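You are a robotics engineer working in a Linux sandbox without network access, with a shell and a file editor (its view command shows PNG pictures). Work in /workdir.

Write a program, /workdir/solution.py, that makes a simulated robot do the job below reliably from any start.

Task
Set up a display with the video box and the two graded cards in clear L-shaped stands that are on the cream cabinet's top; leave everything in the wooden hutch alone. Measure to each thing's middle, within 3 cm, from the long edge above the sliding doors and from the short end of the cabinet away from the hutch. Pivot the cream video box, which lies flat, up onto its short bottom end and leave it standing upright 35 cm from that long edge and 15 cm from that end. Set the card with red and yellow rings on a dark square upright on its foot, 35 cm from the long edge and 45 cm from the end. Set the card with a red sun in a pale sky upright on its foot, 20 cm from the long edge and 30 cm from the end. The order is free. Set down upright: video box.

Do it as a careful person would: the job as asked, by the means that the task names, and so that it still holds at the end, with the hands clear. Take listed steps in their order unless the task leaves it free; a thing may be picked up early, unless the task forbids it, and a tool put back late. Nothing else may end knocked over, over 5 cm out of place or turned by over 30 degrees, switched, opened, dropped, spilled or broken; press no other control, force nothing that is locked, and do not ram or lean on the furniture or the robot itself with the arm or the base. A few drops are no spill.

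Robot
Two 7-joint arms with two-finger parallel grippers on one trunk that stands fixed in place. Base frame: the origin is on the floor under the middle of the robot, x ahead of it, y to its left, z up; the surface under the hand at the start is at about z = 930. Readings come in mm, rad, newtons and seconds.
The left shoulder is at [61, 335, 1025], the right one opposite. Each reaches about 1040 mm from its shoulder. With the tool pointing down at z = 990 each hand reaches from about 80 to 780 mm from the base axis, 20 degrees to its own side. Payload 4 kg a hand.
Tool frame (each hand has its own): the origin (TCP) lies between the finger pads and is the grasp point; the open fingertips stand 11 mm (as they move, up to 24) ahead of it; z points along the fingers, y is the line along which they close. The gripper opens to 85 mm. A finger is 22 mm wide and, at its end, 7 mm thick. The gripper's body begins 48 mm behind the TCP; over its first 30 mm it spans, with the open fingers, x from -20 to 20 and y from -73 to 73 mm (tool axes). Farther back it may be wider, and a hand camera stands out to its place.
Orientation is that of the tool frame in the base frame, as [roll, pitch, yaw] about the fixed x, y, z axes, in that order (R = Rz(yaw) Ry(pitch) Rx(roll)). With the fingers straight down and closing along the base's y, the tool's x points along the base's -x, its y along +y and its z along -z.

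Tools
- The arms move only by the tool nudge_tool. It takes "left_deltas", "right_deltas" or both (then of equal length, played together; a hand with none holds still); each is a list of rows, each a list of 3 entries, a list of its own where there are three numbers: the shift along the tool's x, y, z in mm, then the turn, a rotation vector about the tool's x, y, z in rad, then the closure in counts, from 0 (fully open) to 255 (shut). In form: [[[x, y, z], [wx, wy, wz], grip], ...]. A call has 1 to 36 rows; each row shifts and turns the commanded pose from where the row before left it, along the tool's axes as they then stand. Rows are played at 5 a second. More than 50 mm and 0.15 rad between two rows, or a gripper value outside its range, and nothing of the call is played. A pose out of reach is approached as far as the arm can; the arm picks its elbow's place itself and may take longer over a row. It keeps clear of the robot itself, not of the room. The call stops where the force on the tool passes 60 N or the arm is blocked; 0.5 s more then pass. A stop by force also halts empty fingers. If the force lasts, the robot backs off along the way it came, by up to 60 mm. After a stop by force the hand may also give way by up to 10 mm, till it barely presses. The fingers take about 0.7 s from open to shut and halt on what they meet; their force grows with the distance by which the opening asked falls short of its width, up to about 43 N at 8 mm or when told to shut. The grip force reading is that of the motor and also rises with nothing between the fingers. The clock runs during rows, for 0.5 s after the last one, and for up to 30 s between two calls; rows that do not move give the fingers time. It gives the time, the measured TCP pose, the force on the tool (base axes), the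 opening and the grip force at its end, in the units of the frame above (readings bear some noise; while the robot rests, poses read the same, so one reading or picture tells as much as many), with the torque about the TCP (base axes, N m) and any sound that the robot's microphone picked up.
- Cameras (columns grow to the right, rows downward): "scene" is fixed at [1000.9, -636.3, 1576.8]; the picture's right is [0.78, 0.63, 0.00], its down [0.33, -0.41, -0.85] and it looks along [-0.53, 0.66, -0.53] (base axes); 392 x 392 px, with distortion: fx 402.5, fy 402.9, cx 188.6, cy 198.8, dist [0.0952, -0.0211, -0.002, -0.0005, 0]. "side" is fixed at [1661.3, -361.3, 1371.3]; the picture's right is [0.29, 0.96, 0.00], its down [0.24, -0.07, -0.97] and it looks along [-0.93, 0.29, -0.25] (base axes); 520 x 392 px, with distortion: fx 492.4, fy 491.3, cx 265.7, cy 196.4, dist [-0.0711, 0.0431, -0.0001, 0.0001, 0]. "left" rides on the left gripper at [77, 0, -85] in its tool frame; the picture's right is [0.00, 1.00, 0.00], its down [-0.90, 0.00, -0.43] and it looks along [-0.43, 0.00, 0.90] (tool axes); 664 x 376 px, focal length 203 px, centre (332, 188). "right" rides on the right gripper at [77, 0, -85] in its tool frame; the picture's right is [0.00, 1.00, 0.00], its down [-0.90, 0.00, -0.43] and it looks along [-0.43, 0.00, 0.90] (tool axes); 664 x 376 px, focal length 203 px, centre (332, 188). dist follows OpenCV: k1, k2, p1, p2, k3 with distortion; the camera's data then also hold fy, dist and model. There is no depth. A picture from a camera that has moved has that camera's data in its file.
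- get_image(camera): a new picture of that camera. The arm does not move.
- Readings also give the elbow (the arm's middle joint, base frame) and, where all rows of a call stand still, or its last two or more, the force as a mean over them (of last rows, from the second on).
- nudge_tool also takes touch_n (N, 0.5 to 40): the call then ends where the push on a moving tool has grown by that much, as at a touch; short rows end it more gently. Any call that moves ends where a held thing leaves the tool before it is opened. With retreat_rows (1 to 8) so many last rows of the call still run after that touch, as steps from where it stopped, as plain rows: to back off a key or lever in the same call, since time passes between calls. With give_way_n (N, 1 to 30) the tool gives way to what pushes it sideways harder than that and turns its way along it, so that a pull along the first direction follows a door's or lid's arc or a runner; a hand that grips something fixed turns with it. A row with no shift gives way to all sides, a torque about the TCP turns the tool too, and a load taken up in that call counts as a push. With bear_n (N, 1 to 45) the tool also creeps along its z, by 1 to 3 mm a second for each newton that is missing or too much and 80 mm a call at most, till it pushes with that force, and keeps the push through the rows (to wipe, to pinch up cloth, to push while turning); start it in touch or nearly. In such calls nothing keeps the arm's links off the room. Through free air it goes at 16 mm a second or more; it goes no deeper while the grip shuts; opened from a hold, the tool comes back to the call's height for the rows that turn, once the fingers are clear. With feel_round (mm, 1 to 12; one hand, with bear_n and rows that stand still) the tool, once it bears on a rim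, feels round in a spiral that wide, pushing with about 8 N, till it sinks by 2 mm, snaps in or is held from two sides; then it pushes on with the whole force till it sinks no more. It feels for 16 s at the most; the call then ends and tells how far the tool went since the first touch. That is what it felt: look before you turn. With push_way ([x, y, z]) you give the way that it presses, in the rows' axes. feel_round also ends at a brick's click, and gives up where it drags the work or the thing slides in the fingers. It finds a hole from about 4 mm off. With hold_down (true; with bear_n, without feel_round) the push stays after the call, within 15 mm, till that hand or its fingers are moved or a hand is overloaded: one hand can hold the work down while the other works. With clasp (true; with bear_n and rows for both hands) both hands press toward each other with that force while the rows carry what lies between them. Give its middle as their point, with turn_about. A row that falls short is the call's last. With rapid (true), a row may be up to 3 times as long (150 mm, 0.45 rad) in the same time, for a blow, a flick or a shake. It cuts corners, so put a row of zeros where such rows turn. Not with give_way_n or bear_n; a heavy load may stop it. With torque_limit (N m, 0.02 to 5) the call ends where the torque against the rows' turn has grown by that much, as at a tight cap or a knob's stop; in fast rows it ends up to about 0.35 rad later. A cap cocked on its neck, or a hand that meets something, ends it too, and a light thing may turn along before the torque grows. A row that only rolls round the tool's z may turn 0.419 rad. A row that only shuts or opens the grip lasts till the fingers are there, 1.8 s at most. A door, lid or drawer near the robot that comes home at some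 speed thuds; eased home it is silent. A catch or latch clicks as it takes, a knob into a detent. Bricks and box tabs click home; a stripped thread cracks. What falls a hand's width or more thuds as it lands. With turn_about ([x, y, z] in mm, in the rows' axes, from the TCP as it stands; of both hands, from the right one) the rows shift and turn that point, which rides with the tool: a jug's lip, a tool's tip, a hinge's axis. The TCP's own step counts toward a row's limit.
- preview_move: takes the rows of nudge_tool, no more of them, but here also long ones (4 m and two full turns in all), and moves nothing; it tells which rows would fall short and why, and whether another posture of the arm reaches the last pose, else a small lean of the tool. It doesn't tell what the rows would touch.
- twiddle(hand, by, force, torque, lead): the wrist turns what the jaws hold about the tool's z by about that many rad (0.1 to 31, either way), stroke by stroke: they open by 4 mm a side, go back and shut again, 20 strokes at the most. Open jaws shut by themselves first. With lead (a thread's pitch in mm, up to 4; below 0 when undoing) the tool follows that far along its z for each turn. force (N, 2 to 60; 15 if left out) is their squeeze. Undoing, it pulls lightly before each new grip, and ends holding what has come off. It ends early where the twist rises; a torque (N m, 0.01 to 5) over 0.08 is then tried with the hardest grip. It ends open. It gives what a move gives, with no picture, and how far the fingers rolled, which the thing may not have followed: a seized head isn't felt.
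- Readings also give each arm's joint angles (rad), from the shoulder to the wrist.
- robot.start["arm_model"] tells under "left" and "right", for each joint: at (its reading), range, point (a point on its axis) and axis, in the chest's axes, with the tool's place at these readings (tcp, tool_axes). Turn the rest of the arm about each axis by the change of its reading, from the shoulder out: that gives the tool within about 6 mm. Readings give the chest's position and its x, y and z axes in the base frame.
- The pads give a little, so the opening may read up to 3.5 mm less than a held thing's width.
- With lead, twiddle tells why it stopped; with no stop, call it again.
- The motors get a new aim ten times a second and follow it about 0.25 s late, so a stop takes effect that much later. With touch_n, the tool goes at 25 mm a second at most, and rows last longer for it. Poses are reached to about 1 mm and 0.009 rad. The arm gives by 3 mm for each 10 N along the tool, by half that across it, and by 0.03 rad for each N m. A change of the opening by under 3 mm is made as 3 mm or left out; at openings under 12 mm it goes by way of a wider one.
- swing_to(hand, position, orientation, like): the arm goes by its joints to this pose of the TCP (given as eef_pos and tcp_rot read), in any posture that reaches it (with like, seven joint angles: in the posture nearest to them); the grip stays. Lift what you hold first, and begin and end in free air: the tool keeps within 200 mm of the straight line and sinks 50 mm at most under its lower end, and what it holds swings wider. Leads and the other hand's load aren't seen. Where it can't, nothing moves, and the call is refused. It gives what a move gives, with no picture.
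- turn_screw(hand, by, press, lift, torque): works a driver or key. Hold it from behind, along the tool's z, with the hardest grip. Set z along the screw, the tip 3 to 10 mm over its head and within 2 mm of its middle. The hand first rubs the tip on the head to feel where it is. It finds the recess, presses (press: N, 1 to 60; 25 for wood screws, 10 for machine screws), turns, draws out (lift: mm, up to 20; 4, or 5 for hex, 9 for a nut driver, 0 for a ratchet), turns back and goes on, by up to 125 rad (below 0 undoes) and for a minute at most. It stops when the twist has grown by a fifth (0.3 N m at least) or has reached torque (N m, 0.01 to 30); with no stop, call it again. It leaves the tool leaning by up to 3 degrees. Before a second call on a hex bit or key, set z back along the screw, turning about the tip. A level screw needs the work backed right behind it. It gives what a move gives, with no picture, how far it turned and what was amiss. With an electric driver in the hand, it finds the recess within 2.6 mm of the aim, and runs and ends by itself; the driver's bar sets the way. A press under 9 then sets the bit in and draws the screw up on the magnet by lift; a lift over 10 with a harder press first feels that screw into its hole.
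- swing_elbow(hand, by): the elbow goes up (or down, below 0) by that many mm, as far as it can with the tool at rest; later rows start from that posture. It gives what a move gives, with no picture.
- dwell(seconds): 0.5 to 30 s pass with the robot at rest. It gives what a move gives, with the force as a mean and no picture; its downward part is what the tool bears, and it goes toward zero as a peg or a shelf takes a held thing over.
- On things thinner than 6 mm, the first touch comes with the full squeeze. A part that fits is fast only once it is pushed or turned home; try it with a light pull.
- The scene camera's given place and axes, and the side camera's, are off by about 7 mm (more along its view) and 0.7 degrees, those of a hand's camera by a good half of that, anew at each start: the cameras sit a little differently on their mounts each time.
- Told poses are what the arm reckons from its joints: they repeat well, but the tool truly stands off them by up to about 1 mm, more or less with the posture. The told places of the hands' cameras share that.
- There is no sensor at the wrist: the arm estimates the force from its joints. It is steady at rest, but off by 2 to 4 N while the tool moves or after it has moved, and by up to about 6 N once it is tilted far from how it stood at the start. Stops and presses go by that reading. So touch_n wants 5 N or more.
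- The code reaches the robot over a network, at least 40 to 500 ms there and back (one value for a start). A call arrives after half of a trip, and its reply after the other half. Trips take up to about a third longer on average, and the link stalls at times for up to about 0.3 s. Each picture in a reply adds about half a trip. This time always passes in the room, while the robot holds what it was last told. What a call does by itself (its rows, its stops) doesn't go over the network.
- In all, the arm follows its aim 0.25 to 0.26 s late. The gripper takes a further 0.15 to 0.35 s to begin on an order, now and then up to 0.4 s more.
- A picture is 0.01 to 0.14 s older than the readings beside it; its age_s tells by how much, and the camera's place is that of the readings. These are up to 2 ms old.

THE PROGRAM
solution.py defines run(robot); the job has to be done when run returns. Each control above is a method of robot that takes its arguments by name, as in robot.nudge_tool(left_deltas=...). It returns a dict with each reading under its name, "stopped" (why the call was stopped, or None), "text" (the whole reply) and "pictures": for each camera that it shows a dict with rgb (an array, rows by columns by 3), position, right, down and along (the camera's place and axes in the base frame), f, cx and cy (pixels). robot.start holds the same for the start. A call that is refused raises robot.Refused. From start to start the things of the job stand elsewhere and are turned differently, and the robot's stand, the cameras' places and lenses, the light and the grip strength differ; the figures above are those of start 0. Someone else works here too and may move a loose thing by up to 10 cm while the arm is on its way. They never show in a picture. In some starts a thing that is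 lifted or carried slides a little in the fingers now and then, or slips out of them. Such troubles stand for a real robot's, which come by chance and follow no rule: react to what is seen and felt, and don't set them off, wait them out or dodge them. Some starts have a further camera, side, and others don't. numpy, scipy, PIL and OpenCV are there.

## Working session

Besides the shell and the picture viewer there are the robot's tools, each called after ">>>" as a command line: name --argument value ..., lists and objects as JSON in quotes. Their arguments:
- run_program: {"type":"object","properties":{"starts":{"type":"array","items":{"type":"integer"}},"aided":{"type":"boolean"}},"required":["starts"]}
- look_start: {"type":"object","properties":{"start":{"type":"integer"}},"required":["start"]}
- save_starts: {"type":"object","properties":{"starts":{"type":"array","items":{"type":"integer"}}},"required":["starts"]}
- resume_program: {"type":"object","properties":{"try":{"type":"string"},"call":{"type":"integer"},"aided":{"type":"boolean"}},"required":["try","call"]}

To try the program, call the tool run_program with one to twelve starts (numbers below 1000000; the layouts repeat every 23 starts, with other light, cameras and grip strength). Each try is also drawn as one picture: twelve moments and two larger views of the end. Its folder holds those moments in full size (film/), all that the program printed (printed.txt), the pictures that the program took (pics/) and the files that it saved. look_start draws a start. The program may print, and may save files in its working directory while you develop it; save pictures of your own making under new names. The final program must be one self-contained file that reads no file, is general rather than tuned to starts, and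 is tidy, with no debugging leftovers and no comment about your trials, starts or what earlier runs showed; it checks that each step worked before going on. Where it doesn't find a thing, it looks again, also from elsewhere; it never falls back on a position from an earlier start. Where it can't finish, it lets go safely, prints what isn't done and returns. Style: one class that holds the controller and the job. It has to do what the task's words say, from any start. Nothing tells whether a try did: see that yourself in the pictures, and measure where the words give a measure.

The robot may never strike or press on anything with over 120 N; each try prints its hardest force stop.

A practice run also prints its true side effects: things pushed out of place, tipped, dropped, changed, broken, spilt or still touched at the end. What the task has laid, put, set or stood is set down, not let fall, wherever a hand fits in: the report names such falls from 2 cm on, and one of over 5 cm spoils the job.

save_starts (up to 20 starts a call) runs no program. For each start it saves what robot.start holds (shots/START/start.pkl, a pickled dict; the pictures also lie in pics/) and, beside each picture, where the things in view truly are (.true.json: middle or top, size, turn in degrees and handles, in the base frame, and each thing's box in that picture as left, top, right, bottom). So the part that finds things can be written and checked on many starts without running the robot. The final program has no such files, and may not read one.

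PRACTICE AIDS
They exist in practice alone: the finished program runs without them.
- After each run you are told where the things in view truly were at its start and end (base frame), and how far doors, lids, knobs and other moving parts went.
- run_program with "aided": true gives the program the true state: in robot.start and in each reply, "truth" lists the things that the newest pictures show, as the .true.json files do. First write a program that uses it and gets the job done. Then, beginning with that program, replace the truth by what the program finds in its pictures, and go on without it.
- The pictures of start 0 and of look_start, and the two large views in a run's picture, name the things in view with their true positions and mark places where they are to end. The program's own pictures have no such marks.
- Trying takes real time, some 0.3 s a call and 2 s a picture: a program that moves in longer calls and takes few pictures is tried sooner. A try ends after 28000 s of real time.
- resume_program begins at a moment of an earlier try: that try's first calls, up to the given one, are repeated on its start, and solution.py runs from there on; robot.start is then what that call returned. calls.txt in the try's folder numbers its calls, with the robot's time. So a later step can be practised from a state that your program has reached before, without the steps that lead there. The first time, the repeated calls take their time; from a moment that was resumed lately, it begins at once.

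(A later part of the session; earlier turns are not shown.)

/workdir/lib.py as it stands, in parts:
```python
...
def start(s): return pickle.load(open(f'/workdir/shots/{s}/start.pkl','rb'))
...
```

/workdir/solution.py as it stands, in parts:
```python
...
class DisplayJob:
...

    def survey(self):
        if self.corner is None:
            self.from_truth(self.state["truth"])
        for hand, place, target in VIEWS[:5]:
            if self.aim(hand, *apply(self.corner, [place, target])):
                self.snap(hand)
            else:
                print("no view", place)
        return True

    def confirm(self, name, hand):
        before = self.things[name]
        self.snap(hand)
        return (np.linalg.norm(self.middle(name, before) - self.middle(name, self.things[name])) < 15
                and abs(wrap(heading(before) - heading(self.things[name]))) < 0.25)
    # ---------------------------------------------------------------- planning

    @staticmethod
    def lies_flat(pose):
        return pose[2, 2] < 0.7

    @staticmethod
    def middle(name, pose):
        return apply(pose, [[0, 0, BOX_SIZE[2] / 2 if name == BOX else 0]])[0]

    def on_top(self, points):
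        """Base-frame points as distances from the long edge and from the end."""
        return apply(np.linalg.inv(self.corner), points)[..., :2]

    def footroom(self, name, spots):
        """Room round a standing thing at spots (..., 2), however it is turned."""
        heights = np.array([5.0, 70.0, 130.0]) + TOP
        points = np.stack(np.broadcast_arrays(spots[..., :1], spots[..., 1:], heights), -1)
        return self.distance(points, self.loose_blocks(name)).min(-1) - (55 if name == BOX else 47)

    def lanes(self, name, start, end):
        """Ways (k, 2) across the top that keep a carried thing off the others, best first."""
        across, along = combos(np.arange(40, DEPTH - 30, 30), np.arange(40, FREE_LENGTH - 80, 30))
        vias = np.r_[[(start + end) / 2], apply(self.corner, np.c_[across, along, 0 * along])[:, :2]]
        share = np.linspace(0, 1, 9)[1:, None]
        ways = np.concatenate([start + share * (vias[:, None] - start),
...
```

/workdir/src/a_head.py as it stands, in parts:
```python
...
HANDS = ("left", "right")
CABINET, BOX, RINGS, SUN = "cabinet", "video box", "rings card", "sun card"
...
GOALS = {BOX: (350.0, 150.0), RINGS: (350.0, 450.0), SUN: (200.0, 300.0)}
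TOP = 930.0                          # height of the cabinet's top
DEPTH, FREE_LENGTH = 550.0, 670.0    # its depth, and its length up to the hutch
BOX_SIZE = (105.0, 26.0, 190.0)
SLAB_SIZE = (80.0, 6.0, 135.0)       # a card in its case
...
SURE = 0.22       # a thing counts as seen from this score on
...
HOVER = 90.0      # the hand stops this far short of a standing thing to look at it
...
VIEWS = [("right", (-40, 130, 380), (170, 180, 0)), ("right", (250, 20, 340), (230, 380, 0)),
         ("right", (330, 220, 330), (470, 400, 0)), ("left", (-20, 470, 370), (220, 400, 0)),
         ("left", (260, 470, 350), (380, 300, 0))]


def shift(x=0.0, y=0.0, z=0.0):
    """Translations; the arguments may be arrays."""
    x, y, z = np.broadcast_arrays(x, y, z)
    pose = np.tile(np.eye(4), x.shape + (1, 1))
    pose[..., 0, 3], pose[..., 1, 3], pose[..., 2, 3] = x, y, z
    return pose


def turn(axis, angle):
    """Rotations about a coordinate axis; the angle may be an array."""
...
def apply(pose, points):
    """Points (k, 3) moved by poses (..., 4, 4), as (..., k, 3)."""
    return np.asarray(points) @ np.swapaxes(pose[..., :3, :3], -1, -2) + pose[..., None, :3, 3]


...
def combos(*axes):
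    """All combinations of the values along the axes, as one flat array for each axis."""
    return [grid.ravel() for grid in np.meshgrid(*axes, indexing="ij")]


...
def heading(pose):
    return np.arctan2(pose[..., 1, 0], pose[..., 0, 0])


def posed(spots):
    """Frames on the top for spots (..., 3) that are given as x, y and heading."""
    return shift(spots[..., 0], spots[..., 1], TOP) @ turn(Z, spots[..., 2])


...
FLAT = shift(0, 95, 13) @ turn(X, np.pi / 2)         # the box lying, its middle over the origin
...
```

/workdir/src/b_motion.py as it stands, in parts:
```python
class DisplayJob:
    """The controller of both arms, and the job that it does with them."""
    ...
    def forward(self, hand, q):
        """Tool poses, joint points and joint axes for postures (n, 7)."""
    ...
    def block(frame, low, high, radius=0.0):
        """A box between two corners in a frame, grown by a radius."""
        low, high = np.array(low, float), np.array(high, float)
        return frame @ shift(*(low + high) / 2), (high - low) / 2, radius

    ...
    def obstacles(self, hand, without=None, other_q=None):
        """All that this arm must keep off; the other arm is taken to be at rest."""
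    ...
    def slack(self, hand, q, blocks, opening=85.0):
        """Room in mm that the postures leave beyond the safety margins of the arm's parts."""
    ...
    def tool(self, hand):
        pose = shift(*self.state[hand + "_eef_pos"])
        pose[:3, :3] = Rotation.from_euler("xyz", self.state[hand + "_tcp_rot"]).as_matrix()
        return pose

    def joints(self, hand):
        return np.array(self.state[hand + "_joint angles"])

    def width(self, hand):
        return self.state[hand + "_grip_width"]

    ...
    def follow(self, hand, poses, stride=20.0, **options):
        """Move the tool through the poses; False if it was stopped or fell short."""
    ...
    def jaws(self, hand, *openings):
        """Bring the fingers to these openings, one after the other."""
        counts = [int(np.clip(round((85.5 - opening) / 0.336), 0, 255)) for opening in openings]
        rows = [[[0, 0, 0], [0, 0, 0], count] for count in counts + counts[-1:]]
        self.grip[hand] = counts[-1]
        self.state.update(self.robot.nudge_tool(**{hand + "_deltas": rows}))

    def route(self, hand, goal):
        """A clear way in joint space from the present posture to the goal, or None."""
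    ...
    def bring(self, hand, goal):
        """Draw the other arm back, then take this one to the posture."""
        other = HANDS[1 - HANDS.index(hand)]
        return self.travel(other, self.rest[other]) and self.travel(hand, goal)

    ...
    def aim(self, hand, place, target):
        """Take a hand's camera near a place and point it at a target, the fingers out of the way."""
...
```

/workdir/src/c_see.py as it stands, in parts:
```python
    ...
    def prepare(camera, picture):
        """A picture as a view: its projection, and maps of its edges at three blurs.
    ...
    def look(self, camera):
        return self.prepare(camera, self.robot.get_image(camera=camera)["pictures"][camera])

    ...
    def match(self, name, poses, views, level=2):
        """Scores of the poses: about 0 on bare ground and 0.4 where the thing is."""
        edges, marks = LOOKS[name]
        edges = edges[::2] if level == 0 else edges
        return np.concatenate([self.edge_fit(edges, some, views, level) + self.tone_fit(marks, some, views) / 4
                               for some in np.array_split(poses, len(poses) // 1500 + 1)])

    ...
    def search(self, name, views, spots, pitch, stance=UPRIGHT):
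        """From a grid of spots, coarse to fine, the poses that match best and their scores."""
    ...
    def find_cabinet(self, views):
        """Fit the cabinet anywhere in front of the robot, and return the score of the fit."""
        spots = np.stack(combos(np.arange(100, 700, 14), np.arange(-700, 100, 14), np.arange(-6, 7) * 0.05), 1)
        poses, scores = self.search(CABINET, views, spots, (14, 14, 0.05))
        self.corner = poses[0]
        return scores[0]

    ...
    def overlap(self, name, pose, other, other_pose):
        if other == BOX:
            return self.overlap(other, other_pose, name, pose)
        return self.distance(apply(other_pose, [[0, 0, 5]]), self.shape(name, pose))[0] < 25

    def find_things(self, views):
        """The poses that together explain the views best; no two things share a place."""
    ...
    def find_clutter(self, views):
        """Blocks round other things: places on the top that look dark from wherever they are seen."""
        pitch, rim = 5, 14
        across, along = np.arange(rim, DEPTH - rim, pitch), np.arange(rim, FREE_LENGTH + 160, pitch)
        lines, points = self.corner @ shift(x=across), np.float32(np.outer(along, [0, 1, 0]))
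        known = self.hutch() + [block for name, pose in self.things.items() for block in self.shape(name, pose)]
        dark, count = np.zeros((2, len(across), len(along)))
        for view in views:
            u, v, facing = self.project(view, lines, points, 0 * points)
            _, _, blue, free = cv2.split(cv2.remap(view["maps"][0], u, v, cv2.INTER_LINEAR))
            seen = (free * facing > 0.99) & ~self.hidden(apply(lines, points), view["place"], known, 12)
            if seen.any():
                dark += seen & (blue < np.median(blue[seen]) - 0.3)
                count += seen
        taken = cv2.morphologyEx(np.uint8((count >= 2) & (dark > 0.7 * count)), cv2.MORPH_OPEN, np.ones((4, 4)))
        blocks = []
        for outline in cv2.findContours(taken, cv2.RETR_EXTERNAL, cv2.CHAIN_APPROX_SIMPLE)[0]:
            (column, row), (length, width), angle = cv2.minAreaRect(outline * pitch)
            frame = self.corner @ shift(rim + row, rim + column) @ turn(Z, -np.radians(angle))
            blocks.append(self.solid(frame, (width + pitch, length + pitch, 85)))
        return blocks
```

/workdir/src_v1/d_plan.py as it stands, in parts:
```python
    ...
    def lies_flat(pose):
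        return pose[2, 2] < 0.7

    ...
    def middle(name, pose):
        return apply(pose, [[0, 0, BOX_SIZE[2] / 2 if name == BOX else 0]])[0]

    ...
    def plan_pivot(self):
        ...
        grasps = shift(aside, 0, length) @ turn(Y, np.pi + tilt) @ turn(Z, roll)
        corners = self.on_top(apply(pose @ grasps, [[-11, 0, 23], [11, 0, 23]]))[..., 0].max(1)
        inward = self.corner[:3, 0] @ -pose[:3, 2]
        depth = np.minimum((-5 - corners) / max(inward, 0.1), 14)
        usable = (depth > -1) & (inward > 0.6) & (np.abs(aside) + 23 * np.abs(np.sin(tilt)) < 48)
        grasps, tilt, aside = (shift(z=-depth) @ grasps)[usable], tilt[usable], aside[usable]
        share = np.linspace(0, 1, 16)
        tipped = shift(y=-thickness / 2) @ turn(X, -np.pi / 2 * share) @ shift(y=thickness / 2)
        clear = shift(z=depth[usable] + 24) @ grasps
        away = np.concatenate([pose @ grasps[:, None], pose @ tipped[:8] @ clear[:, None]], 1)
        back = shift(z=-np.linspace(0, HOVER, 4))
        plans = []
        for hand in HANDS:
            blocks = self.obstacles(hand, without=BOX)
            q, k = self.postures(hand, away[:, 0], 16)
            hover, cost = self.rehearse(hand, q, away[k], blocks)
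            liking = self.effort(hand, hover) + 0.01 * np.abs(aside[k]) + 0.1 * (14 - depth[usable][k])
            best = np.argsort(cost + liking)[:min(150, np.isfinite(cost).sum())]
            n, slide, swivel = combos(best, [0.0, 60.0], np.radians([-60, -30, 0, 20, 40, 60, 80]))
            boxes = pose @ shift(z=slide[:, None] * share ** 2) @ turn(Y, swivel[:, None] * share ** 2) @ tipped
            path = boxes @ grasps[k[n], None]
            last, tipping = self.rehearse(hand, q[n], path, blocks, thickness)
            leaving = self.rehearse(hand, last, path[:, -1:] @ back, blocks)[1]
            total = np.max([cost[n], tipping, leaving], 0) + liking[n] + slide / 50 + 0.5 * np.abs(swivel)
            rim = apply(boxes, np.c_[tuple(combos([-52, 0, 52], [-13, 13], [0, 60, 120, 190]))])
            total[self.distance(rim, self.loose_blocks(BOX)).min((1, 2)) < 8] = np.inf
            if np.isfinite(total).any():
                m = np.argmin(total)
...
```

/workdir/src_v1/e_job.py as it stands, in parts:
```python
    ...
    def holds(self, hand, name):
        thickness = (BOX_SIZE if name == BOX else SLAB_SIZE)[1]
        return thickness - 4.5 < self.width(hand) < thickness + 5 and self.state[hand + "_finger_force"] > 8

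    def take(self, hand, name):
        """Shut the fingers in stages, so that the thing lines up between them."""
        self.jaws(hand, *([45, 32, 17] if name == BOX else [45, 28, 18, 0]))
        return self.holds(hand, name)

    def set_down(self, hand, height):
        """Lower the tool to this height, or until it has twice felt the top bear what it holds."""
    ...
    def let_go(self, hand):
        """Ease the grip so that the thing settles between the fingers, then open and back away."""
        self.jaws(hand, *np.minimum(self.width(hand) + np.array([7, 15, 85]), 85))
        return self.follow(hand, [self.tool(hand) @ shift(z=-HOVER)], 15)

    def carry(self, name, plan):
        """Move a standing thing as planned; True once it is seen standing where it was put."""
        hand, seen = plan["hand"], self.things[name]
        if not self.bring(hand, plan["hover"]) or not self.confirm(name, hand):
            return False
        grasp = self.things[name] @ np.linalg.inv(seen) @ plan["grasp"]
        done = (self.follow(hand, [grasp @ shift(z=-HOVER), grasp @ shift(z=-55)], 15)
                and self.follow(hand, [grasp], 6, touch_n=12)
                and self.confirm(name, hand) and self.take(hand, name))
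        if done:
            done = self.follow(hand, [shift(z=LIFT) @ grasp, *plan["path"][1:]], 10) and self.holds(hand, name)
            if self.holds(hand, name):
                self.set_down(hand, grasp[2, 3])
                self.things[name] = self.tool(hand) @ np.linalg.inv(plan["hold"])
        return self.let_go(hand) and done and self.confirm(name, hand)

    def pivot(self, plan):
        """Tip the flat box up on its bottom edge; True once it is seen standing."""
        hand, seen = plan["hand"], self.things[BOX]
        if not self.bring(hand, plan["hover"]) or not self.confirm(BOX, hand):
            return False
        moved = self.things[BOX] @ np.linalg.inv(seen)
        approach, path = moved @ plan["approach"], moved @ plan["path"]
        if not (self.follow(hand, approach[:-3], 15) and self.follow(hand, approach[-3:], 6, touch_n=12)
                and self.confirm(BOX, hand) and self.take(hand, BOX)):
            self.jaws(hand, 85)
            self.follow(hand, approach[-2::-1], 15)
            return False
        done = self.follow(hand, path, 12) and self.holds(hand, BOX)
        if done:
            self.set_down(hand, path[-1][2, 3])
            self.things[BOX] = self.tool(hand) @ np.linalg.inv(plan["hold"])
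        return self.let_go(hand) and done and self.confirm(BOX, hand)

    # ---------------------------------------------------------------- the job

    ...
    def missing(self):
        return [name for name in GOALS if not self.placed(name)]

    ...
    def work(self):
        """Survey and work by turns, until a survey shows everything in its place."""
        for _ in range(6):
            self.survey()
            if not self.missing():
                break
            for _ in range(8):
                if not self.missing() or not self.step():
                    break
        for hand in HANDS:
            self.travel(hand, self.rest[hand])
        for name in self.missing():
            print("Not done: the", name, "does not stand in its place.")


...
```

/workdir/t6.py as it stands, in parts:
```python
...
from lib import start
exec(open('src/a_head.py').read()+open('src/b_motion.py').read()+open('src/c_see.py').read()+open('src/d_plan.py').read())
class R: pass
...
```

View /workdir/pics/clut.png

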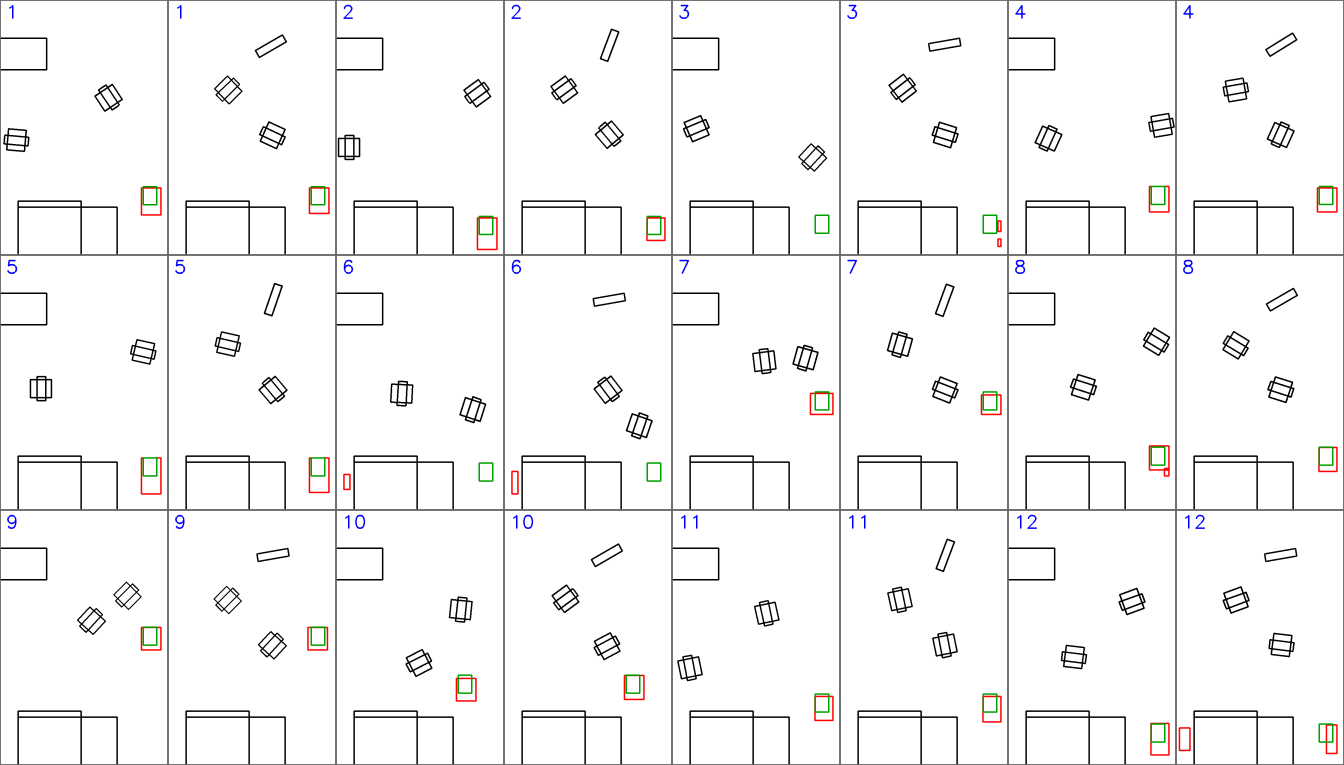

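```bash
cd /workdir && python - <<'EOF'
s=open('src/c_see.py').read()
s=s.replace('''        taken = cv2.morphologyEx(np.uint8((count >= 2) & (dark > 0.7 * count)), cv2.MORPH_OPEN, np.ones((4, 4)))
''','''        taken = (count >= np.where(along < FREE_LENGTH, 2, 1)) & (dark > 0.7 * count)
        taken = cv2.morphologyEx(np.uint8(taken), cv2.MORPH_OPEN, np.ones((4, 4)))
''')
s+='''
    def survey(self):
        """Look over the top from several places and find all that is on it; False without a cabinet.

        Until the things are found, the arms keep above the height that any of them could have.
        """
        views, rough = [], []
        if self.corner is None:
            rough = [self.prepare(camera, picture) for camera, picture in self.state["pictures"].items()]
            self.find_cabinet(rough)
            self.clutter = [self.cover(SLAB_SIZE[2] + 5)]
        for hand in HANDS[::-1]:
            self.travel(hand, self.rest[hand])
            views.append(self.look(hand))
            if rough:
                self.find_cabinet(rough + views)
                self.clutter = [self.cover(SLAB_SIZE[2] + 5)]
        if self.match(CABINET, self.corner[None], views + rough)[0] < SURE:
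            return False
        self.clutter = [self.cover(BOX_SIZE[2] + 5)]
        for tour in (VIEWS, MORE_VIEWS):
            for hand, place, target in tour:
                if self.aim(hand, *apply(self.corner, [place, target])):
                    views.append(self.look(hand))
            self.find_cabinet(views)
            self.things = self.find_things(views)
            if len(self.things) == len(GOALS):
                break
        self.clutter = self.find_clutter(views)
        return True

    def cover(self, height):
        return self.block(self.corner, (0, 0, 0), (DEPTH, FREE_LENGTH + 160, height))

    def whereabouts(self, name, views):
        """The thing's best score where it is believed to be, and its best score and pose farther off."""
        believed = self.things[name]
        spot = np.r_[self.middle(name, believed)[:2], heading(believed)]
        stance, reach = np.linalg.inv(posed(spot)) @ believed, np.arange(-112, 113, 8)
        close = spot + np.stack(combos(*[np.arange(-10, 11, 2.5)] * 2, np.arange(-2, 3) * 0.05), 1)
        spots = spot + np.stack(combos(reach, reach, np.arange(-3, 4) * 0.2), 1)
        poses, scores = self.search(name, views, spots, (8, 8, 0.2), stance)
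        off = [(score, pose) for score, pose in zip(scores, poses)
               if np.linalg.norm(self.middle(name, pose)[:2] - spot[:2]) > 18
               and not any(self.overlap(name, pose, *other) for other in self.things.items() if other[0] != name)]
        return self.match(name, posed(close) @ stance, views).max(), *next(iter(off), (0.0, believed))

    def confirm(self, name):
        """Look from both hands: is this thing where it is believed to be, and has none gone elsewhere?"""
        views, unchanged = [self.look(hand) for hand in HANDS], True
        for other in self.things:
            here, elsewhere, pose = self.whereabouts(other, views)
            if elsewhere > max(here + 0.08, 0.2):
                self.things[other], unchanged = pose, False
            elif other == name and here < 0.08:
                unchanged = False
        return unchanged
'''
open('src/c_see.py','w').write(s)
a=open('src/a_head.py').read()
a=a.replace('''         ("left", (260, 470, 350), (380, 300, 0))]
''','''         ("left", (260, 470, 350), (380, 300, 0)), ("left", (330, 450, 320), (480, 620, 0))]
MORE_VIEWS = [("left", (90, 560, 360), (120, 330, 0)), ("left", (150, 300, 400), (250, 560, 0)),
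              ("right", (100, 250, 420), (330, 300, 0)), ("right", (330, 40, 330), (400, 250, 0))]
''')
open('src/a_head.py','w').write(a)
e=open('src/e_job.py').read()
e=e.replace('self.confirm(name, hand)','self.confirm(name)').replace('self.confirm(BOX, hand)','self.confirm(BOX)')
i=e.index('    def carry('); k=e.index('    # ---------------------------------------------------------------- the job')
e=e[:i]+'''    def approach(self, hand, name, poses):
        """Bring the open fingers round a thing along the poses, looking again on the way."""
        if not self.confirm(name):
            return False
        if (self.follow(hand, poses[:-1], 15) and self.confirm(name)
                and self.follow(hand, poses[-1:], 6, touch_n=12) and self.confirm(name)):
            return True
        self.retreat(hand, poses)
        return False

    def retreat(self, hand, poses):
        """Open the fingers and go back along the poses from the nearest of them."""
        self.jaws(hand, 85)
        nearest = np.argmin(np.linalg.norm(poses[:, :3, 3] - self.tool(hand)[:3, 3], axis=1))
        self.follow(hand, poses[nearest::-1], 15)

    def note_standing(self, name, hand, hold):
        """Believe that the thing stands on the top where the hand has it."""
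        pose = self.tool(hand) @ np.linalg.inv(hold)
        self.things[name] = posed(np.r_[pose[:2, 3], heading(pose)])

    def carry(self, name, plan):
        """Move a standing thing as planned; True once it is seen standing where it was put."""
        hand, grasp = plan["hand"], plan["grasp"]
        if not (self.bring(hand, plan["hover"])
                and self.approach(hand, name, grasp @ shift(z=[-HOVER, -50, 0]))):
            return False
        done = self.take(hand, name)
        if done:
            done = self.follow(hand, plan["path"], 10) and self.holds(hand, name)
            if self.holds(hand, name):
                self.set_down(hand, grasp[2, 3])
            self.note_standing(name, hand, plan["hold"])
        return self.let_go(hand) and done and self.confirm(name)

    def pivot(self, plan):
        """Tip the flat box up on its bottom edge; True once it is seen standing."""
        hand, path = plan["hand"], plan["path"]
        if not (self.bring(hand, plan["hover"]) and self.approach(hand, BOX, plan["approach"])):
            return False
        if not self.take(hand, BOX):
            self.retreat(hand, plan["approach"])
            return False
        done = self.follow(hand, path, 12) and self.holds(hand, BOX)
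        if done:
            self.set_down(hand, path[-1][2, 3])
            self.note_standing(BOX, hand, plan["hold"])
        return self.let_go(hand) and done and self.confirm(BOX)

'''+e[k:]
e=e.replace('''            self.survey()
            if not self.missing():
''','''            if not self.survey() or not self.missing():
''')
open('src/e_job.py','w').write(e)
d=open('src/d_plan.py').read()
d=d.replace('''            boxes = pose @ shift(z=slide''','''            boxes = sunk @ pose @ shift(z=slide''')
d=d.replace('''        clear = shift(z=depth[usable] + 24) @ grasps
''','''        sunk = shift(z=-3 * np.sin(np.pi / 2 * share))   # keeps the edge bearing on the top
        clear = shift(z=depth[usable] + 24) @ grasps
''')
open('src/d_plan.py','w').write(d)
EOF
cat > src/z_dev.py <<'EOF'


# ======================= development layer (never part of the final file)
import pickle, time, traceback
WATCH = ("video box", "graded trading card", "trinket box", "cream cabinet top")
TRACE = open("trace.txt", "w")
EXTRA = False


def note(*a):
    print(*a, file=TRACE, flush=True)


class Spy:
    def __init__(self, robot):
        self._r, self.start, self.Refused = robot, robot.start, robot.Refused
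        self.log, self.tag, self.job, self.n = [], "", None, 0
        self.log.append(dict(call="start", n=0, tag="start", pics=robot.start.get("pictures"), clock=0,
                             truth=[t for t in robot.start.get("truth") or [] if t["name"] in WATCH]))

    def __getattr__(self, name):
        f = getattr(self._r, name)

        def call(**kw):
            self.n += 1
            try:
                r = f(**kw)
            except self.Refused as e:
                note("   refused", name, str(e)[:200])
                raise
            j = self.job
            self.log.append(dict(call=name, n=self.n, tag=self.tag, kw=kw, pics=r.get("pictures"), clock=r.get("clock"),
                                 truth=[t for t in r.get("truth") or [] if t["name"] in WATCH],
                                 state={k: v for k, v in r.items() if k not in ("pictures", "truth", "arm_model")},
                                 things=dict(j.things) if j else None, corner=j.corner if j else None,
                                 clutter=j.clutter if j else None))
            if r.get("stopped"):
                note("   STOP", self.n, name, r["stopped"][:150])
            return r
        return call


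def traced(name):
    f = getattr(DisplayJob, name)

    def g(self, *a, **k):
        spy = self.robot
        old = spy.tag
        spy.tag = (old + "/" + name + ":" + ",".join(x for x in a if isinstance(x, str)))
        t0 = time.time()
        if name == "confirm" and EXTRA:
            for cam in ("scene", "side"):
                if cam in spy.start["pictures"]:
                    spy.get_image(camera=cam)
        r = f(self, *a, **k)
        spy.tag = old
        s = self.state
        hand = next((x for x in a if isinstance(x, str) and x in HANDS), None)
        extra = ""
        if hand:
            extra = f" p={s[hand + '_eef_pos']} F={s[hand + '_contact_force']} w={self.width(hand)} g={s[hand + '_finger_force']}"
        if isinstance(r, dict):
            res = f"{r.get('hand')} cost {r.get('cost', 0):.2f}"
        elif name == "whereabouts":
            res = f"{r[0]:.2f} / {r[1]:.2f} at {self.middle(a[0], r[2])[:2].round()}"
        else:
            res = str(r)[:80]
        if name == "aim" and r:
            return r
        note(f"[{s['clock']:.0f}s #{spy.n}] {'  ' * old.count('/')}{name} {[x for x in a if isinstance(x, str)]} -> {res}{extra} ({time.time() - t0:.0f}s)")
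        if name == "survey" or (name == "confirm" and not r):
            note("        corner", self.corner[:2, 3].round(1), np.degrees(heading(self.corner)).round(1),
                 {n: (self.middle(n, p).round().tolist(), round(float(np.degrees(heading(p)))), "flat" * bool(self.lies_flat(p)))
                  for n, p in self.things.items()}, [(b[0][:2, 3].round().tolist(), (2 * b[1][:2]).round().tolist()) for b in self.clutter])
            tr = {}
            for e in spy.log[-8:]:
                tr.update({(t["name"][:5], tuple(t["centre"])): (t["yaw"], t.get("tilt")) for t in e["truth"] if "centre" in t})
            if tr:
                note("        truth ", tr)
        return r
    setattr(DisplayJob, name, g)


for _n in ("survey", "confirm", "whereabouts", "carry", "pivot", "take", "set_down", "let_go", "plan_carry", "plan_pivot",
           "plan_push", "push", "find_cabinet", "aim"):
    if hasattr(DisplayJob, _n):
        traced(_n)


def run(robot):
    spy = Spy(robot)
    try:
        spy.job = DisplayJob(spy)
        spy.job.work()
    finally:
        pickle.dump(spy.log, open("log.pkl", "wb"))
EOF
cat > build.sh <<'EOF'
#!/bin/bash
cd /workdir
cat src/a_head.py src/b_motion.py src/c_see.py src/d_plan.py src/e_job.py > final.py
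if [ "$1" = final ]; then cp final.py solution.py; else cat final.py src/z_dev.py > solution.py; fi
[ "$1" = extra ] && sed -i 's/^EXTRA = False/EXTRA = True/' solution.py
python -m py_compile solution.py && wc -l solution.py
EOF
chmod +x build.sh; ./build.sh extra
cat > off6.py <<'EOF'
# offline: rest postures, routes from the start, survey views
exec(open('final.py').read())
from lib import start,truth
import time
class R: pass
def mk(s):
    r=R(); r.start=start(s); j=DisplayJob(r); tr=truth(s)
    b=[t for t in tr if t['name']=='video box'][0]; j.corner=shift(b['centre'][0]-60,b['centre'][1]-180,TOP)
    j.things[BOX]=shift(*b['centre'][:2],TOP)@turn(Z,np.radians(b['yaw']))@FLAT
    cs=sorted([t for t in tr if 'card' in t['name']],key=lambda t:t['centre'][0])
    for n,c in zip((RINGS,SUN),cs): j.things[n]=shift(*c['centre'][:2],TOP)@turn(Z,np.radians(c['yaw']))
    def travel(hand,goal):
        if np.abs(j.joints(hand)-goal).max()<0.03: return True
        w=j.route(hand,goal)
        if w is None: print('NO ROUTE',hand,end=' '); return False
        j.state[hand+'_joint angles']=goal; j.ways.append(len(w)); return True
    j.travel=travel; j.ways=[]
    return j
if __name__=='__main__':
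  for s in (0,3,6,9):
    j=mk(s); j.things={}; j.clutter=[j.cover(140)]
    print(s,[j.rest[h].round(2) for h in HANDS],[j.slack(h,j.rest[h][None],j.obstacles(h)) for h in HANDS])
    for h in HANDS[::-1]: j.travel(h,j.rest[h])
    j.clutter=[j.cover(195)]
    for hand,place,target in VIEWS+MORE_VIEWS:
        ok=j.aim(hand,*apply(j.corner,[place,target]))
        cam=apply(j.forward(hand,j.joints(hand)[None])[0][0],[[77,0,-85]])[0]
        print(ok,(cam-j.corner[:3,3]-place).round(),end=' ')
    print(j.ways)
EOF
python off6.py
```

```text
1047 solution.py
0 [array([ 1.29, -0.81,  0.13,  1.71,  0.46,  1.48,  2.77]), array([ 1.29, -0.81,  0.13,  1.71,  0.46,  1.48,  2.77])] [array([120.89126296]), array([137.12340211])]
True [-11.  -7. -19.] True [-6.  7. -2.] True [-2. -1. 13.] True [ 6. -3. -5.] True [-16.  15. -17.] True [1. 9. 9.] True [-3.  2.  1.] True [-33.  68.  -7.] True [-6. -5. -9.] True [-8. -1.  5.] [2, 2, 2, 2, 2, 2, 2, 2, 2, 2, 4, 3, 2, 2]
3 [array([ 1.29, -0.81,  0.13,  1.71,  0.46,  1.48,  2.77]), array([ 1.29, -0.81,  0.13,  1.71,  0.46,  1.48,  2.77])] [array([136.41186099]), array([137.24767582])]
True [-8. -4.  0.] True [-6.  7. -2.] True [7. 3. 4.] True [ 9.  0. 10.] True [-6. -8. -7.] True [ -5. -13.   2.] True [-1. -5.  6.] True [ -3.  44. -23.] True [  5.  -6. -17.] True [-4.  6.  5.] [2, 2, 2, 2, 2, 2, 2, 2, 2, 3, 2, 2, 2, 2]
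6 [array([ 1.29, -0.81,  0.13,  1.71,  0.46,  1.48,  2.77]), array([ 1.29, -0.81,  0.13,  1.71,  0.46,  1.48,  2.77])] [array([137.23804467]), array([137.2436988])]
True [-17.   5.   6.] True [-6.  7. -2.] True [1. 8. 7.] True [-2. 10. -8.] True [-12. -20.  17.] True [-6. -9. 13.] True [-18. -14.  -6.] True [-67.  12. -21.] True [-2. -3.  2.] True [-3. 16. 21.] [2, 2, 2, 3, 3, 2, 2, 2, 3, 2, 2, 3, 2, 2]
9 [array([ 1.29, -0.81,  0.13,  1.71,  0.46,  1.48,  2.77]), array([ 1.29, -0.81,  0.13,  1.71,  0.46,  1.48,  2.77])] [array([137.12338313]), array([137.14061622])]
True [-11.  -7. -19.] True [-6.  7. -2.] True [ 8.  2. 13.] True [-4.  6.  3.] True [-29.  -3.  10.] True [-24.  32.  18.] True [-0. -7. -2.] True [-16.  23. -51.] True [-3.  2.  4.] True [-10.  -2.  -1.] [2, 2, 2, 3, 3, 2, 2, 2, 3, 3, 3, 2, 2, 3]
```

>>> run_program --starts '[13,14,15,16,17,18,7,10]' --aided true

```text
start 13: the program ran to its end; ended at 688 s after 252 calls; force stops 0; side effects: none; picture: runs/011_start13/film.png
truly, at the start (base frame, mm): video box middle [410.0, -120.0, 943.0], turned -90.0 degrees; cream cabinet top top [625.0, -20.0, 930.0], turned -90.0 degrees; graded trading card middle [446.0, 42.0, 999.0], turned 179.0 degrees; graded trading card middle [821.0, 0.0, 999.0], turned 174.0 degrees; paperback book middle [488.0, 473.0, 1064.0], turned 0.0 degrees; paperback book middle [493.0, 496.0, 1064.0], turned 0.0 degrees; paperback book middle [492.0, 519.0, 1064.0], turned 0.0 degrees; trinket box middle [747.0, 280.0, 960.0], turned 0.0 degrees; paperback book middle [486.0, 543.0, 1064.0], turned 0.0 degrees; compact disc case middle [510.0, 550.0, 1280.0], turned -91.0 degrees; compact disc case middle [510.0, 550.0, 1291.0], turned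 -87.0 degrees; compact disc case middle [510.0, 550.0, 1301.0], turned -92.0 degrees; compact disc case middle [510.0, 550.0, 1311.0], turned -93.0 degrees
truly, at the end (base frame, mm): video box middle [437.0, -206.0, 943.0], turned -89.0 degrees; cream cabinet top top [625.0, -20.0, 930.0], turned -90.0 degrees; graded trading card middle [698.0, 152.0, 999.0], turned 179.0 degrees; graded trading card middle [550.0, 3.0, 999.0], turned 175.0 degrees; compact disc case middle [510.0, 550.0, 1301.0], turned -92.0 degrees; compact disc case middle [510.0, 550.0, 1291.0], turned -87.0 degrees; compact disc case middle [510.0, 550.0, 1311.0], turned -93.0 degrees; compact disc case middle [510.0, 550.0, 1280.0], turned -91.0 degrees; paperback book middle [488.0, 473.0, 1064.0], turned 0.0 degrees; paperback book middle [493.0, 496.0, 1064.0], turned 0.0 degrees; paperback book middle [492.0, 519.0, 1064.0], turned 0.0 degrees; paperback book middle [486.0, 543.0, 1064.0], turned 0.0 degrees; paperback book middle [489.0, 568.0, 1064.0], turned 0.0 degrees
Not done: the video box does not stand in its place.

start 14: the program ran to its end; ended at 598 s after 244 calls; force stops 0; side effects: none; picture: runs/011_start14/film.png
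truly, at the start (base frame, mm): video box middle [410.0, -170.0, 943.0], turned -90.0 degrees; cream cabinet top top [625.0, -70.0, 930.0], turned -90.0 degrees; graded trading card middle [457.0, 87.0, 999.0], turned 179.0 degrees; graded trading card middle [795.0, -2.0, 999.0], turned 72.0 degrees; paperback book middle [488.0, 423.0, 1064.0], turned 0.0 degrees; paperback book middle [493.0, 446.0, 1064.0], turned 0.0 degrees; paperback book middle [492.0, 469.0, 1064.0], turned 0.0 degrees; paperback book middle [486.0, 493.0, 1064.0], turned 0.0 degrees; paperback book middle [489.0, 518.0, 1064.0], turned 0.0 degrees; paperback book middle [487.0, 541.0, 1064.0], turned 0.0 degrees; paperback book middle [490.0, 566.0, 1064.0], turned 0.0 degrees
truly, at the end (base frame, mm): video box middle [701.0, -207.0, 1025.0], turned -50.0 degrees; cream cabinet top top [625.0, -70.0, 930.0], turned -90.0 degrees; graded trading card middle [696.0, 97.0, 999.0], turned 173.0 degrees; graded trading card middle [548.0, -54.0, 999.0], turned 49.0 degrees; compact disc case middle [510.0, 500.0, 1301.0], turned -92.0 degrees; compact disc case middle [510.0, 500.0, 1291.0], turned -87.0 degrees; compact disc case middle [510.0, 500.0, 1311.0], turned -93.0 degrees; compact disc case middle [510.0, 500.0, 1280.0], turned -91.0 degrees; paperback book middle [488.0, 423.0, 1064.0], turned 0.0 degrees; paperback book middle [493.0, 446.0, 1064.0], turned 0.0 degrees; paperback book middle [492.0, 469.0, 1064.0], turned 0.0 degrees; paperback book middle [486.0, 493.0, 1064.0], turned 0.0 degrees; paperback book middle [489.0, 518.0, 1064.0], turned 0.0 degrees; paperback book middle [487.0, 541.0, 1064.0], turned 0.0 degrees; paperback book middle [490.0, 566.0, 1064.0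], turned 0.0 degrees

start 15: the program ran to its end; ended at 390 s after 182 calls; force stops 0; side effects: none; picture: runs/011_start15/film.png
truly, at the start (base frame, mm): video box middle [460.0, -70.0, 943.0], turned -90.0 degrees; cream cabinet top top [675.0, 30.0, 930.0], turned -90.0 degrees; graded trading card middle [603.0, 185.0, 999.0], turned 39.0 degrees; graded trading card middle [918.0, 270.0, 999.0], turned 1.0 degrees; paperback book middle [538.0, 523.0, 1064.0], turned 0.0 degrees
truly, at the end (base frame, mm): video box middle [736.0, -98.0, 1025.0], turned -11.0 degrees; cream cabinet top top [675.0, 30.0, 930.0], turned -90.0 degrees; graded trading card middle [748.0, 199.0, 999.0], turned 41.0 degrees; graded trading card middle [604.0, 46.0, 999.0], turned 0.0 degrees; paperback book middle [538.0, 523.0, 1064.0], turned 0.0 degrees

start 16: the program ran to its end; ended at 402 s after 183 calls; force stops 0; side effects: none; picture: runs/011_start16/film.png
truly, at the start (base frame, mm): video box middle [410.0, -170.0, 943.0], turned -90.0 degrees; cream cabinet top top [625.0, -70.0, 930.0], turned -90.0 degrees; graded trading card middle [555.0, 13.0, 999.0], turned 108.0 degrees; graded trading card middle [821.0, -81.0, 999.0], turned 102.0 degrees; paperback book middle [488.0, 423.0, 1064.0], turned 0.0 degrees; paperback book middle [493.0, 446.0, 1064.0], turned 0.0 degrees; paperback book middle [492.0, 469.0, 1064.0], turned 0.0 degrees; paperback book middle [486.0, 493.0, 1064.0], turned 0.0 degrees; compact disc case middle [510.0, 500.0, 1280.0], turned -91.0 degrees; paperback book middle [489.0, 518.0, 1064.0], turned 0.0 degrees; compact disc case middle [510.0, 500.0, 1291.0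], turned -87.0 degrees; compact disc case middle [510.0, 500.0, 1301.0], turned -92.0 degrees; compact disc case middle [510.0, 500.0, 1311.0], turned -93.0 degrees
truly, at the end (base frame, mm): video box middle [697.0, -198.0, 1025.0], turned -30.0 degrees; cream cabinet top top [625.0, -70.0, 930.0], turned -90.0 degrees; graded trading card middle [699.0, 99.0, 999.0], turned 109.0 degrees; graded trading card middle [548.0, -47.0, 999.0], turned 105.0 degrees; compact disc case middle [510.0, 500.0, 1301.0], turned -92.0 degrees; compact disc case middle [510.0, 500.0, 1291.0], turned -87.0 degrees; compact disc case middle [510.0, 500.0, 1311.0], turned -93.0 degrees; compact disc case middle [510.0, 500.0, 1280.0], turned -91.0 degrees; paperback book middle [488.0, 423.0, 1064.0], turned 0.0 degrees; paperback book middle [493.0, 446.0, 1064.0], turned 0.0 degrees; paperback book middle [492.0, 469.0, 1064.0], turned 0.0 degrees; paperback book middle [486.0, 493.0, 1064.0], turned 0.0 degrees; paperback book middle [489.0, 518.0, 1064.0], turned 0.0 degrees; paperback book middle [487.0, 541.0, 1064.0], turned 0.0 degrees; paperback book middle [490.0, 566.0, 1064.0], turned 0.0 degrees

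start 17: the program ran to its end; ended at 464 s after 213 calls; force stops 0; side effects: none; picture: runs/011_start17/film.png
truly, at the start (base frame, mm): video box middle [360.0, -120.0, 943.0], turned -90.0 degrees; cream cabinet top top [575.0, -20.0, 930.0], turned -90.0 degrees; graded trading card middle [417.0, 178.0, 999.0], turned 26.0 degrees; graded trading card middle [786.0, 82.0, 999.0], turned -168.0 degrees; paperback book middle [438.0, 473.0, 1064.0], turned 0.0 degrees; paperback book middle [443.0, 496.0, 1064.0], turned 0.0 degrees; paperback book middle [442.0, 519.0, 1064.0], turned 0.0 degrees; paperback book middle [436.0, 543.0, 1064.0], turned 0.0 degrees
truly, at the end (base frame, mm): video box middle [645.0, -150.0, 1025.0], turned -10.0 degrees; cream cabinet top top [575.0, -20.0, 930.0], turned -90.0 degrees; graded trading card middle [651.0, 150.0, 999.0], turned 26.0 degrees; graded trading card middle [500.0, -1.0, 999.0], turned -168.0 degrees; paperback book middle [438.0, 473.0, 1064.0], turned 0.0 degrees; paperback book middle [443.0, 496.0, 1064.0], turned 0.0 degrees; paperback book middle [442.0, 519.0, 1064.0], turned 0.0 degrees; paperback book middle [436.0, 543.0, 1064.0], turned 0.0 degrees; paperback book middle [439.0, 568.0, 1064.0], turned 0.0 degrees; paperback book middle [437.0, 591.0, 1064.0], turned 0.0 degrees

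start 18: the program ran to its end; ended at 516 s after 236 calls; force stops 0; side effects: none; picture: runs/011_start18/film.png
truly, at the start (base frame, mm): video box middle [410.0, -170.0, 943.0], turned -90.0 degrees; cream cabinet top top [625.0, -70.0, 930.0], turned -90.0 degrees; graded trading card middle [522.0, 172.0, 999.0], turned 12.0 degrees; graded trading card middle [834.0, -23.0, 999.0], turned 129.0 degrees; paperback book middle [488.0, 423.0, 1064.0], turned 0.0 degrees; paperback book middle [493.0, 446.0, 1064.0], turned 0.0 degrees; paperback book middle [492.0, 469.0, 1064.0], turned 0.0 degrees; paperback book middle [486.0, 493.0, 1064.0], turned 0.0 degrees; paperback book middle [489.0, 518.0, 1064.0], turned 0.0 degrees; compact disc case middle [510.0, 500.0, 1280.0], turned -91.0 degrees; compact disc case middle [510.0, 500.0, 1291.0], turned -87.0 degrees; compact disc case middle [510.0, 500.0, 1301.0], turned -92.0 degrees; paperback book middle [487.0, 541.0, 1064.0], turned 0.0 degrees; compact disc case middle [510.0, 500.0, 1311.0], turned -93.0 degrees; paperback book middle [490.0, 566.0, 1064.0], turned 0.0 degrees; paperback book middle [492.0, 589.0, 1064.0], turned 0.0 degrees
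truly, at the end (base frame, mm): video box middle [698.0, -197.0, 1025.0], turned -50.0 degrees; cream cabinet top top [625.0, -70.0, 930.0], turned -90.0 degrees; graded trading card middle [696.0, 104.0, 999.0], turned 12.0 degrees; graded trading card middle [543.0, -46.0, 999.0], turned 129.0 degrees; compact disc case middle [510.0, 500.0, 1301.0], turned -92.0 degrees; compact disc case middle [510.0, 500.0, 1291.0], turned -87.0 degrees; compact disc case middle [510.0, 500.0, 1311.0], turned -93.0 degrees; compact disc case middle [510.0, 500.0, 1280.0], turned -91.0 degrees; paperback book middle [488.0, 423.0, 1064.0], turned 0.0 degrees; paperback book middle [493.0, 446.0, 1064.0], turned 0.0 degrees; paperback book middle [492.0, 469.0, 1064.0], turned 0.0 degrees; paperback book middle [486.0, 493.0, 1064.0], turned 0.0 degrees; paperback book middle [489.0, 518.0, 1064.0], turned 0.0 degrees; paperback book middle [487.0, 541.0, 1064.0], turned 0.0 degrees; paperback book middle [490.0, 566.0, 1064.0], turned 0.0 degrees

start 7: the program ran to its end; ended at 507 s after 220 calls; force stops 0; side effects: none; picture: runs/011_start7/film.png
truly, at the start (base frame, mm): video box middle [360.0, -170.0, 943.0], turned -90.0 degrees; cream cabinet top top [575.0, -70.0, 930.0], turned -90.0 degrees; graded trading card middle [608.0, 4.0, 999.0], turned -97.0 degrees; graded trading card middle [745.0, -6.0, 999.0], turned 106.0 degrees; paperback book middle [438.0, 423.0, 1064.0], turned 0.0 degrees; paperback book middle [443.0, 446.0, 1064.0], turned 0.0 degrees; paperback book middle [442.0, 469.0, 1064.0], turned 0.0 degrees; paperback book middle [436.0, 493.0, 1064.0], turned 0.0 degrees; trinket box middle [800.0, 136.0,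 960.0], turned 0.0 degrees; paperback book middle [439.0, 518.0, 1064.0], turned 0.0 degrees; compact disc case middle [460.0, 500.0, 1280.0], turned -91.0 degrees; compact disc case middle [460.0, 500.0, 1291.0], turned -87.0 degrees; compact disc case middle [460.0, 500.0, 1301.0], turned -92.0 degrees; compact disc case middle [460.0, 500.0, 1311.0], turned -93.0 degrees; paperback book middle [437.0, 541.0, 1064.0], turned 0.0 degrees
truly, at the end (base frame, mm): video box middle [646.0, -195.0, 1025.0], turned -111.0 degrees; cream cabinet top top [575.0, -70.0, 930.0], turned -90.0 degrees; graded trading card middle [645.0, 100.0, 999.0], turned -139.0 degrees; graded trading card middle [499.0, -51.0, 999.0], turned 107.0 degrees; compact disc case middle [460.0, 500.0, 1301.0], turned -92.0 degrees; compact disc case middle [460.0, 500.0, 1291.0], turned -87.0 degrees; compact disc case middle [460.0, 500.0, 1311.0], turned -93.0 degrees; compact disc case middle [460.0, 500.0, 1280.0], turned -91.0 degrees; paperback book middle [438.0, 423.0, 1064.0], turned 0.0 degrees; paperback book middle [443.0, 446.0, 1064.0], turned 0.0 degrees; paperback book middle [442.0, 469.0, 1064.0], turned 0.0 degrees; paperback book middle [436.0, 493.0, 1064.0], turned 0.0 degrees; paperback book middle [439.0, 518.0, 1064.0], turned 0.0 degrees; paperback book middle [437.0, 541.0, 1064.0], turned 0.0 degrees; paperback book middle [440.0, 566.0, 1064.0], turned 0.0 degrees; paperback book middle [442.0, 589.0, 1064.0], turned 0.0 degrees

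start 10: the program ran to its end; ended at 530 s after 250 calls; force stops 0; side effects: none; picture: runs/011_start10/film.png
truly, at the start (base frame, mm): video box middle [410.0, -120.0, 943.0], turned -90.0 degrees; cream cabinet top top [625.0, -20.0, 930.0], turned -90.0 degrees; graded trading card middle [627.0, 210.0, 999.0], turned 153.0 degrees; graded trading card middle [766.0, 32.0, 999.0], turned -84.0 degrees; paperback book middle [488.0, 473.0, 1064.0], turned 0.0 degrees; paperback book middle [493.0, 496.0, 1064.0], turned 0.0 degrees; paperback book middle [492.0, 519.0, 1064.0], turned 0.0 degrees; paperback book middle [486.0, 543.0, 1064.0], turned 0.0 degrees; paperback book middle [489.0, 568.0, 1064.0], turned 0.0 degrees; compact disc case middle [510.0, 550.0, 1280.0], turned -91.0 degrees; compact disc case middle [510.0, 550.0, 1291.0], turned -87.0 degrees; trinket box middle [780.0, 280.0, 960.0], turned 0.0 degrees; paperback book middle [487.0, 591.0, 1064.0], turned 0.0 degrees
truly, at the end (base frame, mm): video box middle [701.0, -147.0, 1025.0], turned -30.0 degrees; cream cabinet top top [625.0, -20.0, 930.0], turned -90.0 degrees; graded trading card middle [699.0, 154.0, 999.0], turned 156.0 degrees; graded trading card middle [557.0, -3.0, 999.0], turned -35.0 degrees; compact disc case middle [510.0, 550.0, 1291.0], turned -87.0 degrees; compact disc case middle [510.0, 550.0, 1280.0], turned -91.0 degrees; paperback book middle [488.0, 473.0, 1064.0], turned 0.0 degrees; paperback book middle [493.0, 496.0, 1064.0], turned 0.0 degrees; paperback book middle [492.0, 519.0, 1064.0], turned 0.0 degrees; paperback book middle [486.0, 543.0, 1064.0], turned 0.0 degrees; paperback book middle [489.0, 568.0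, 1064.0], turned 0.0 degrees
```

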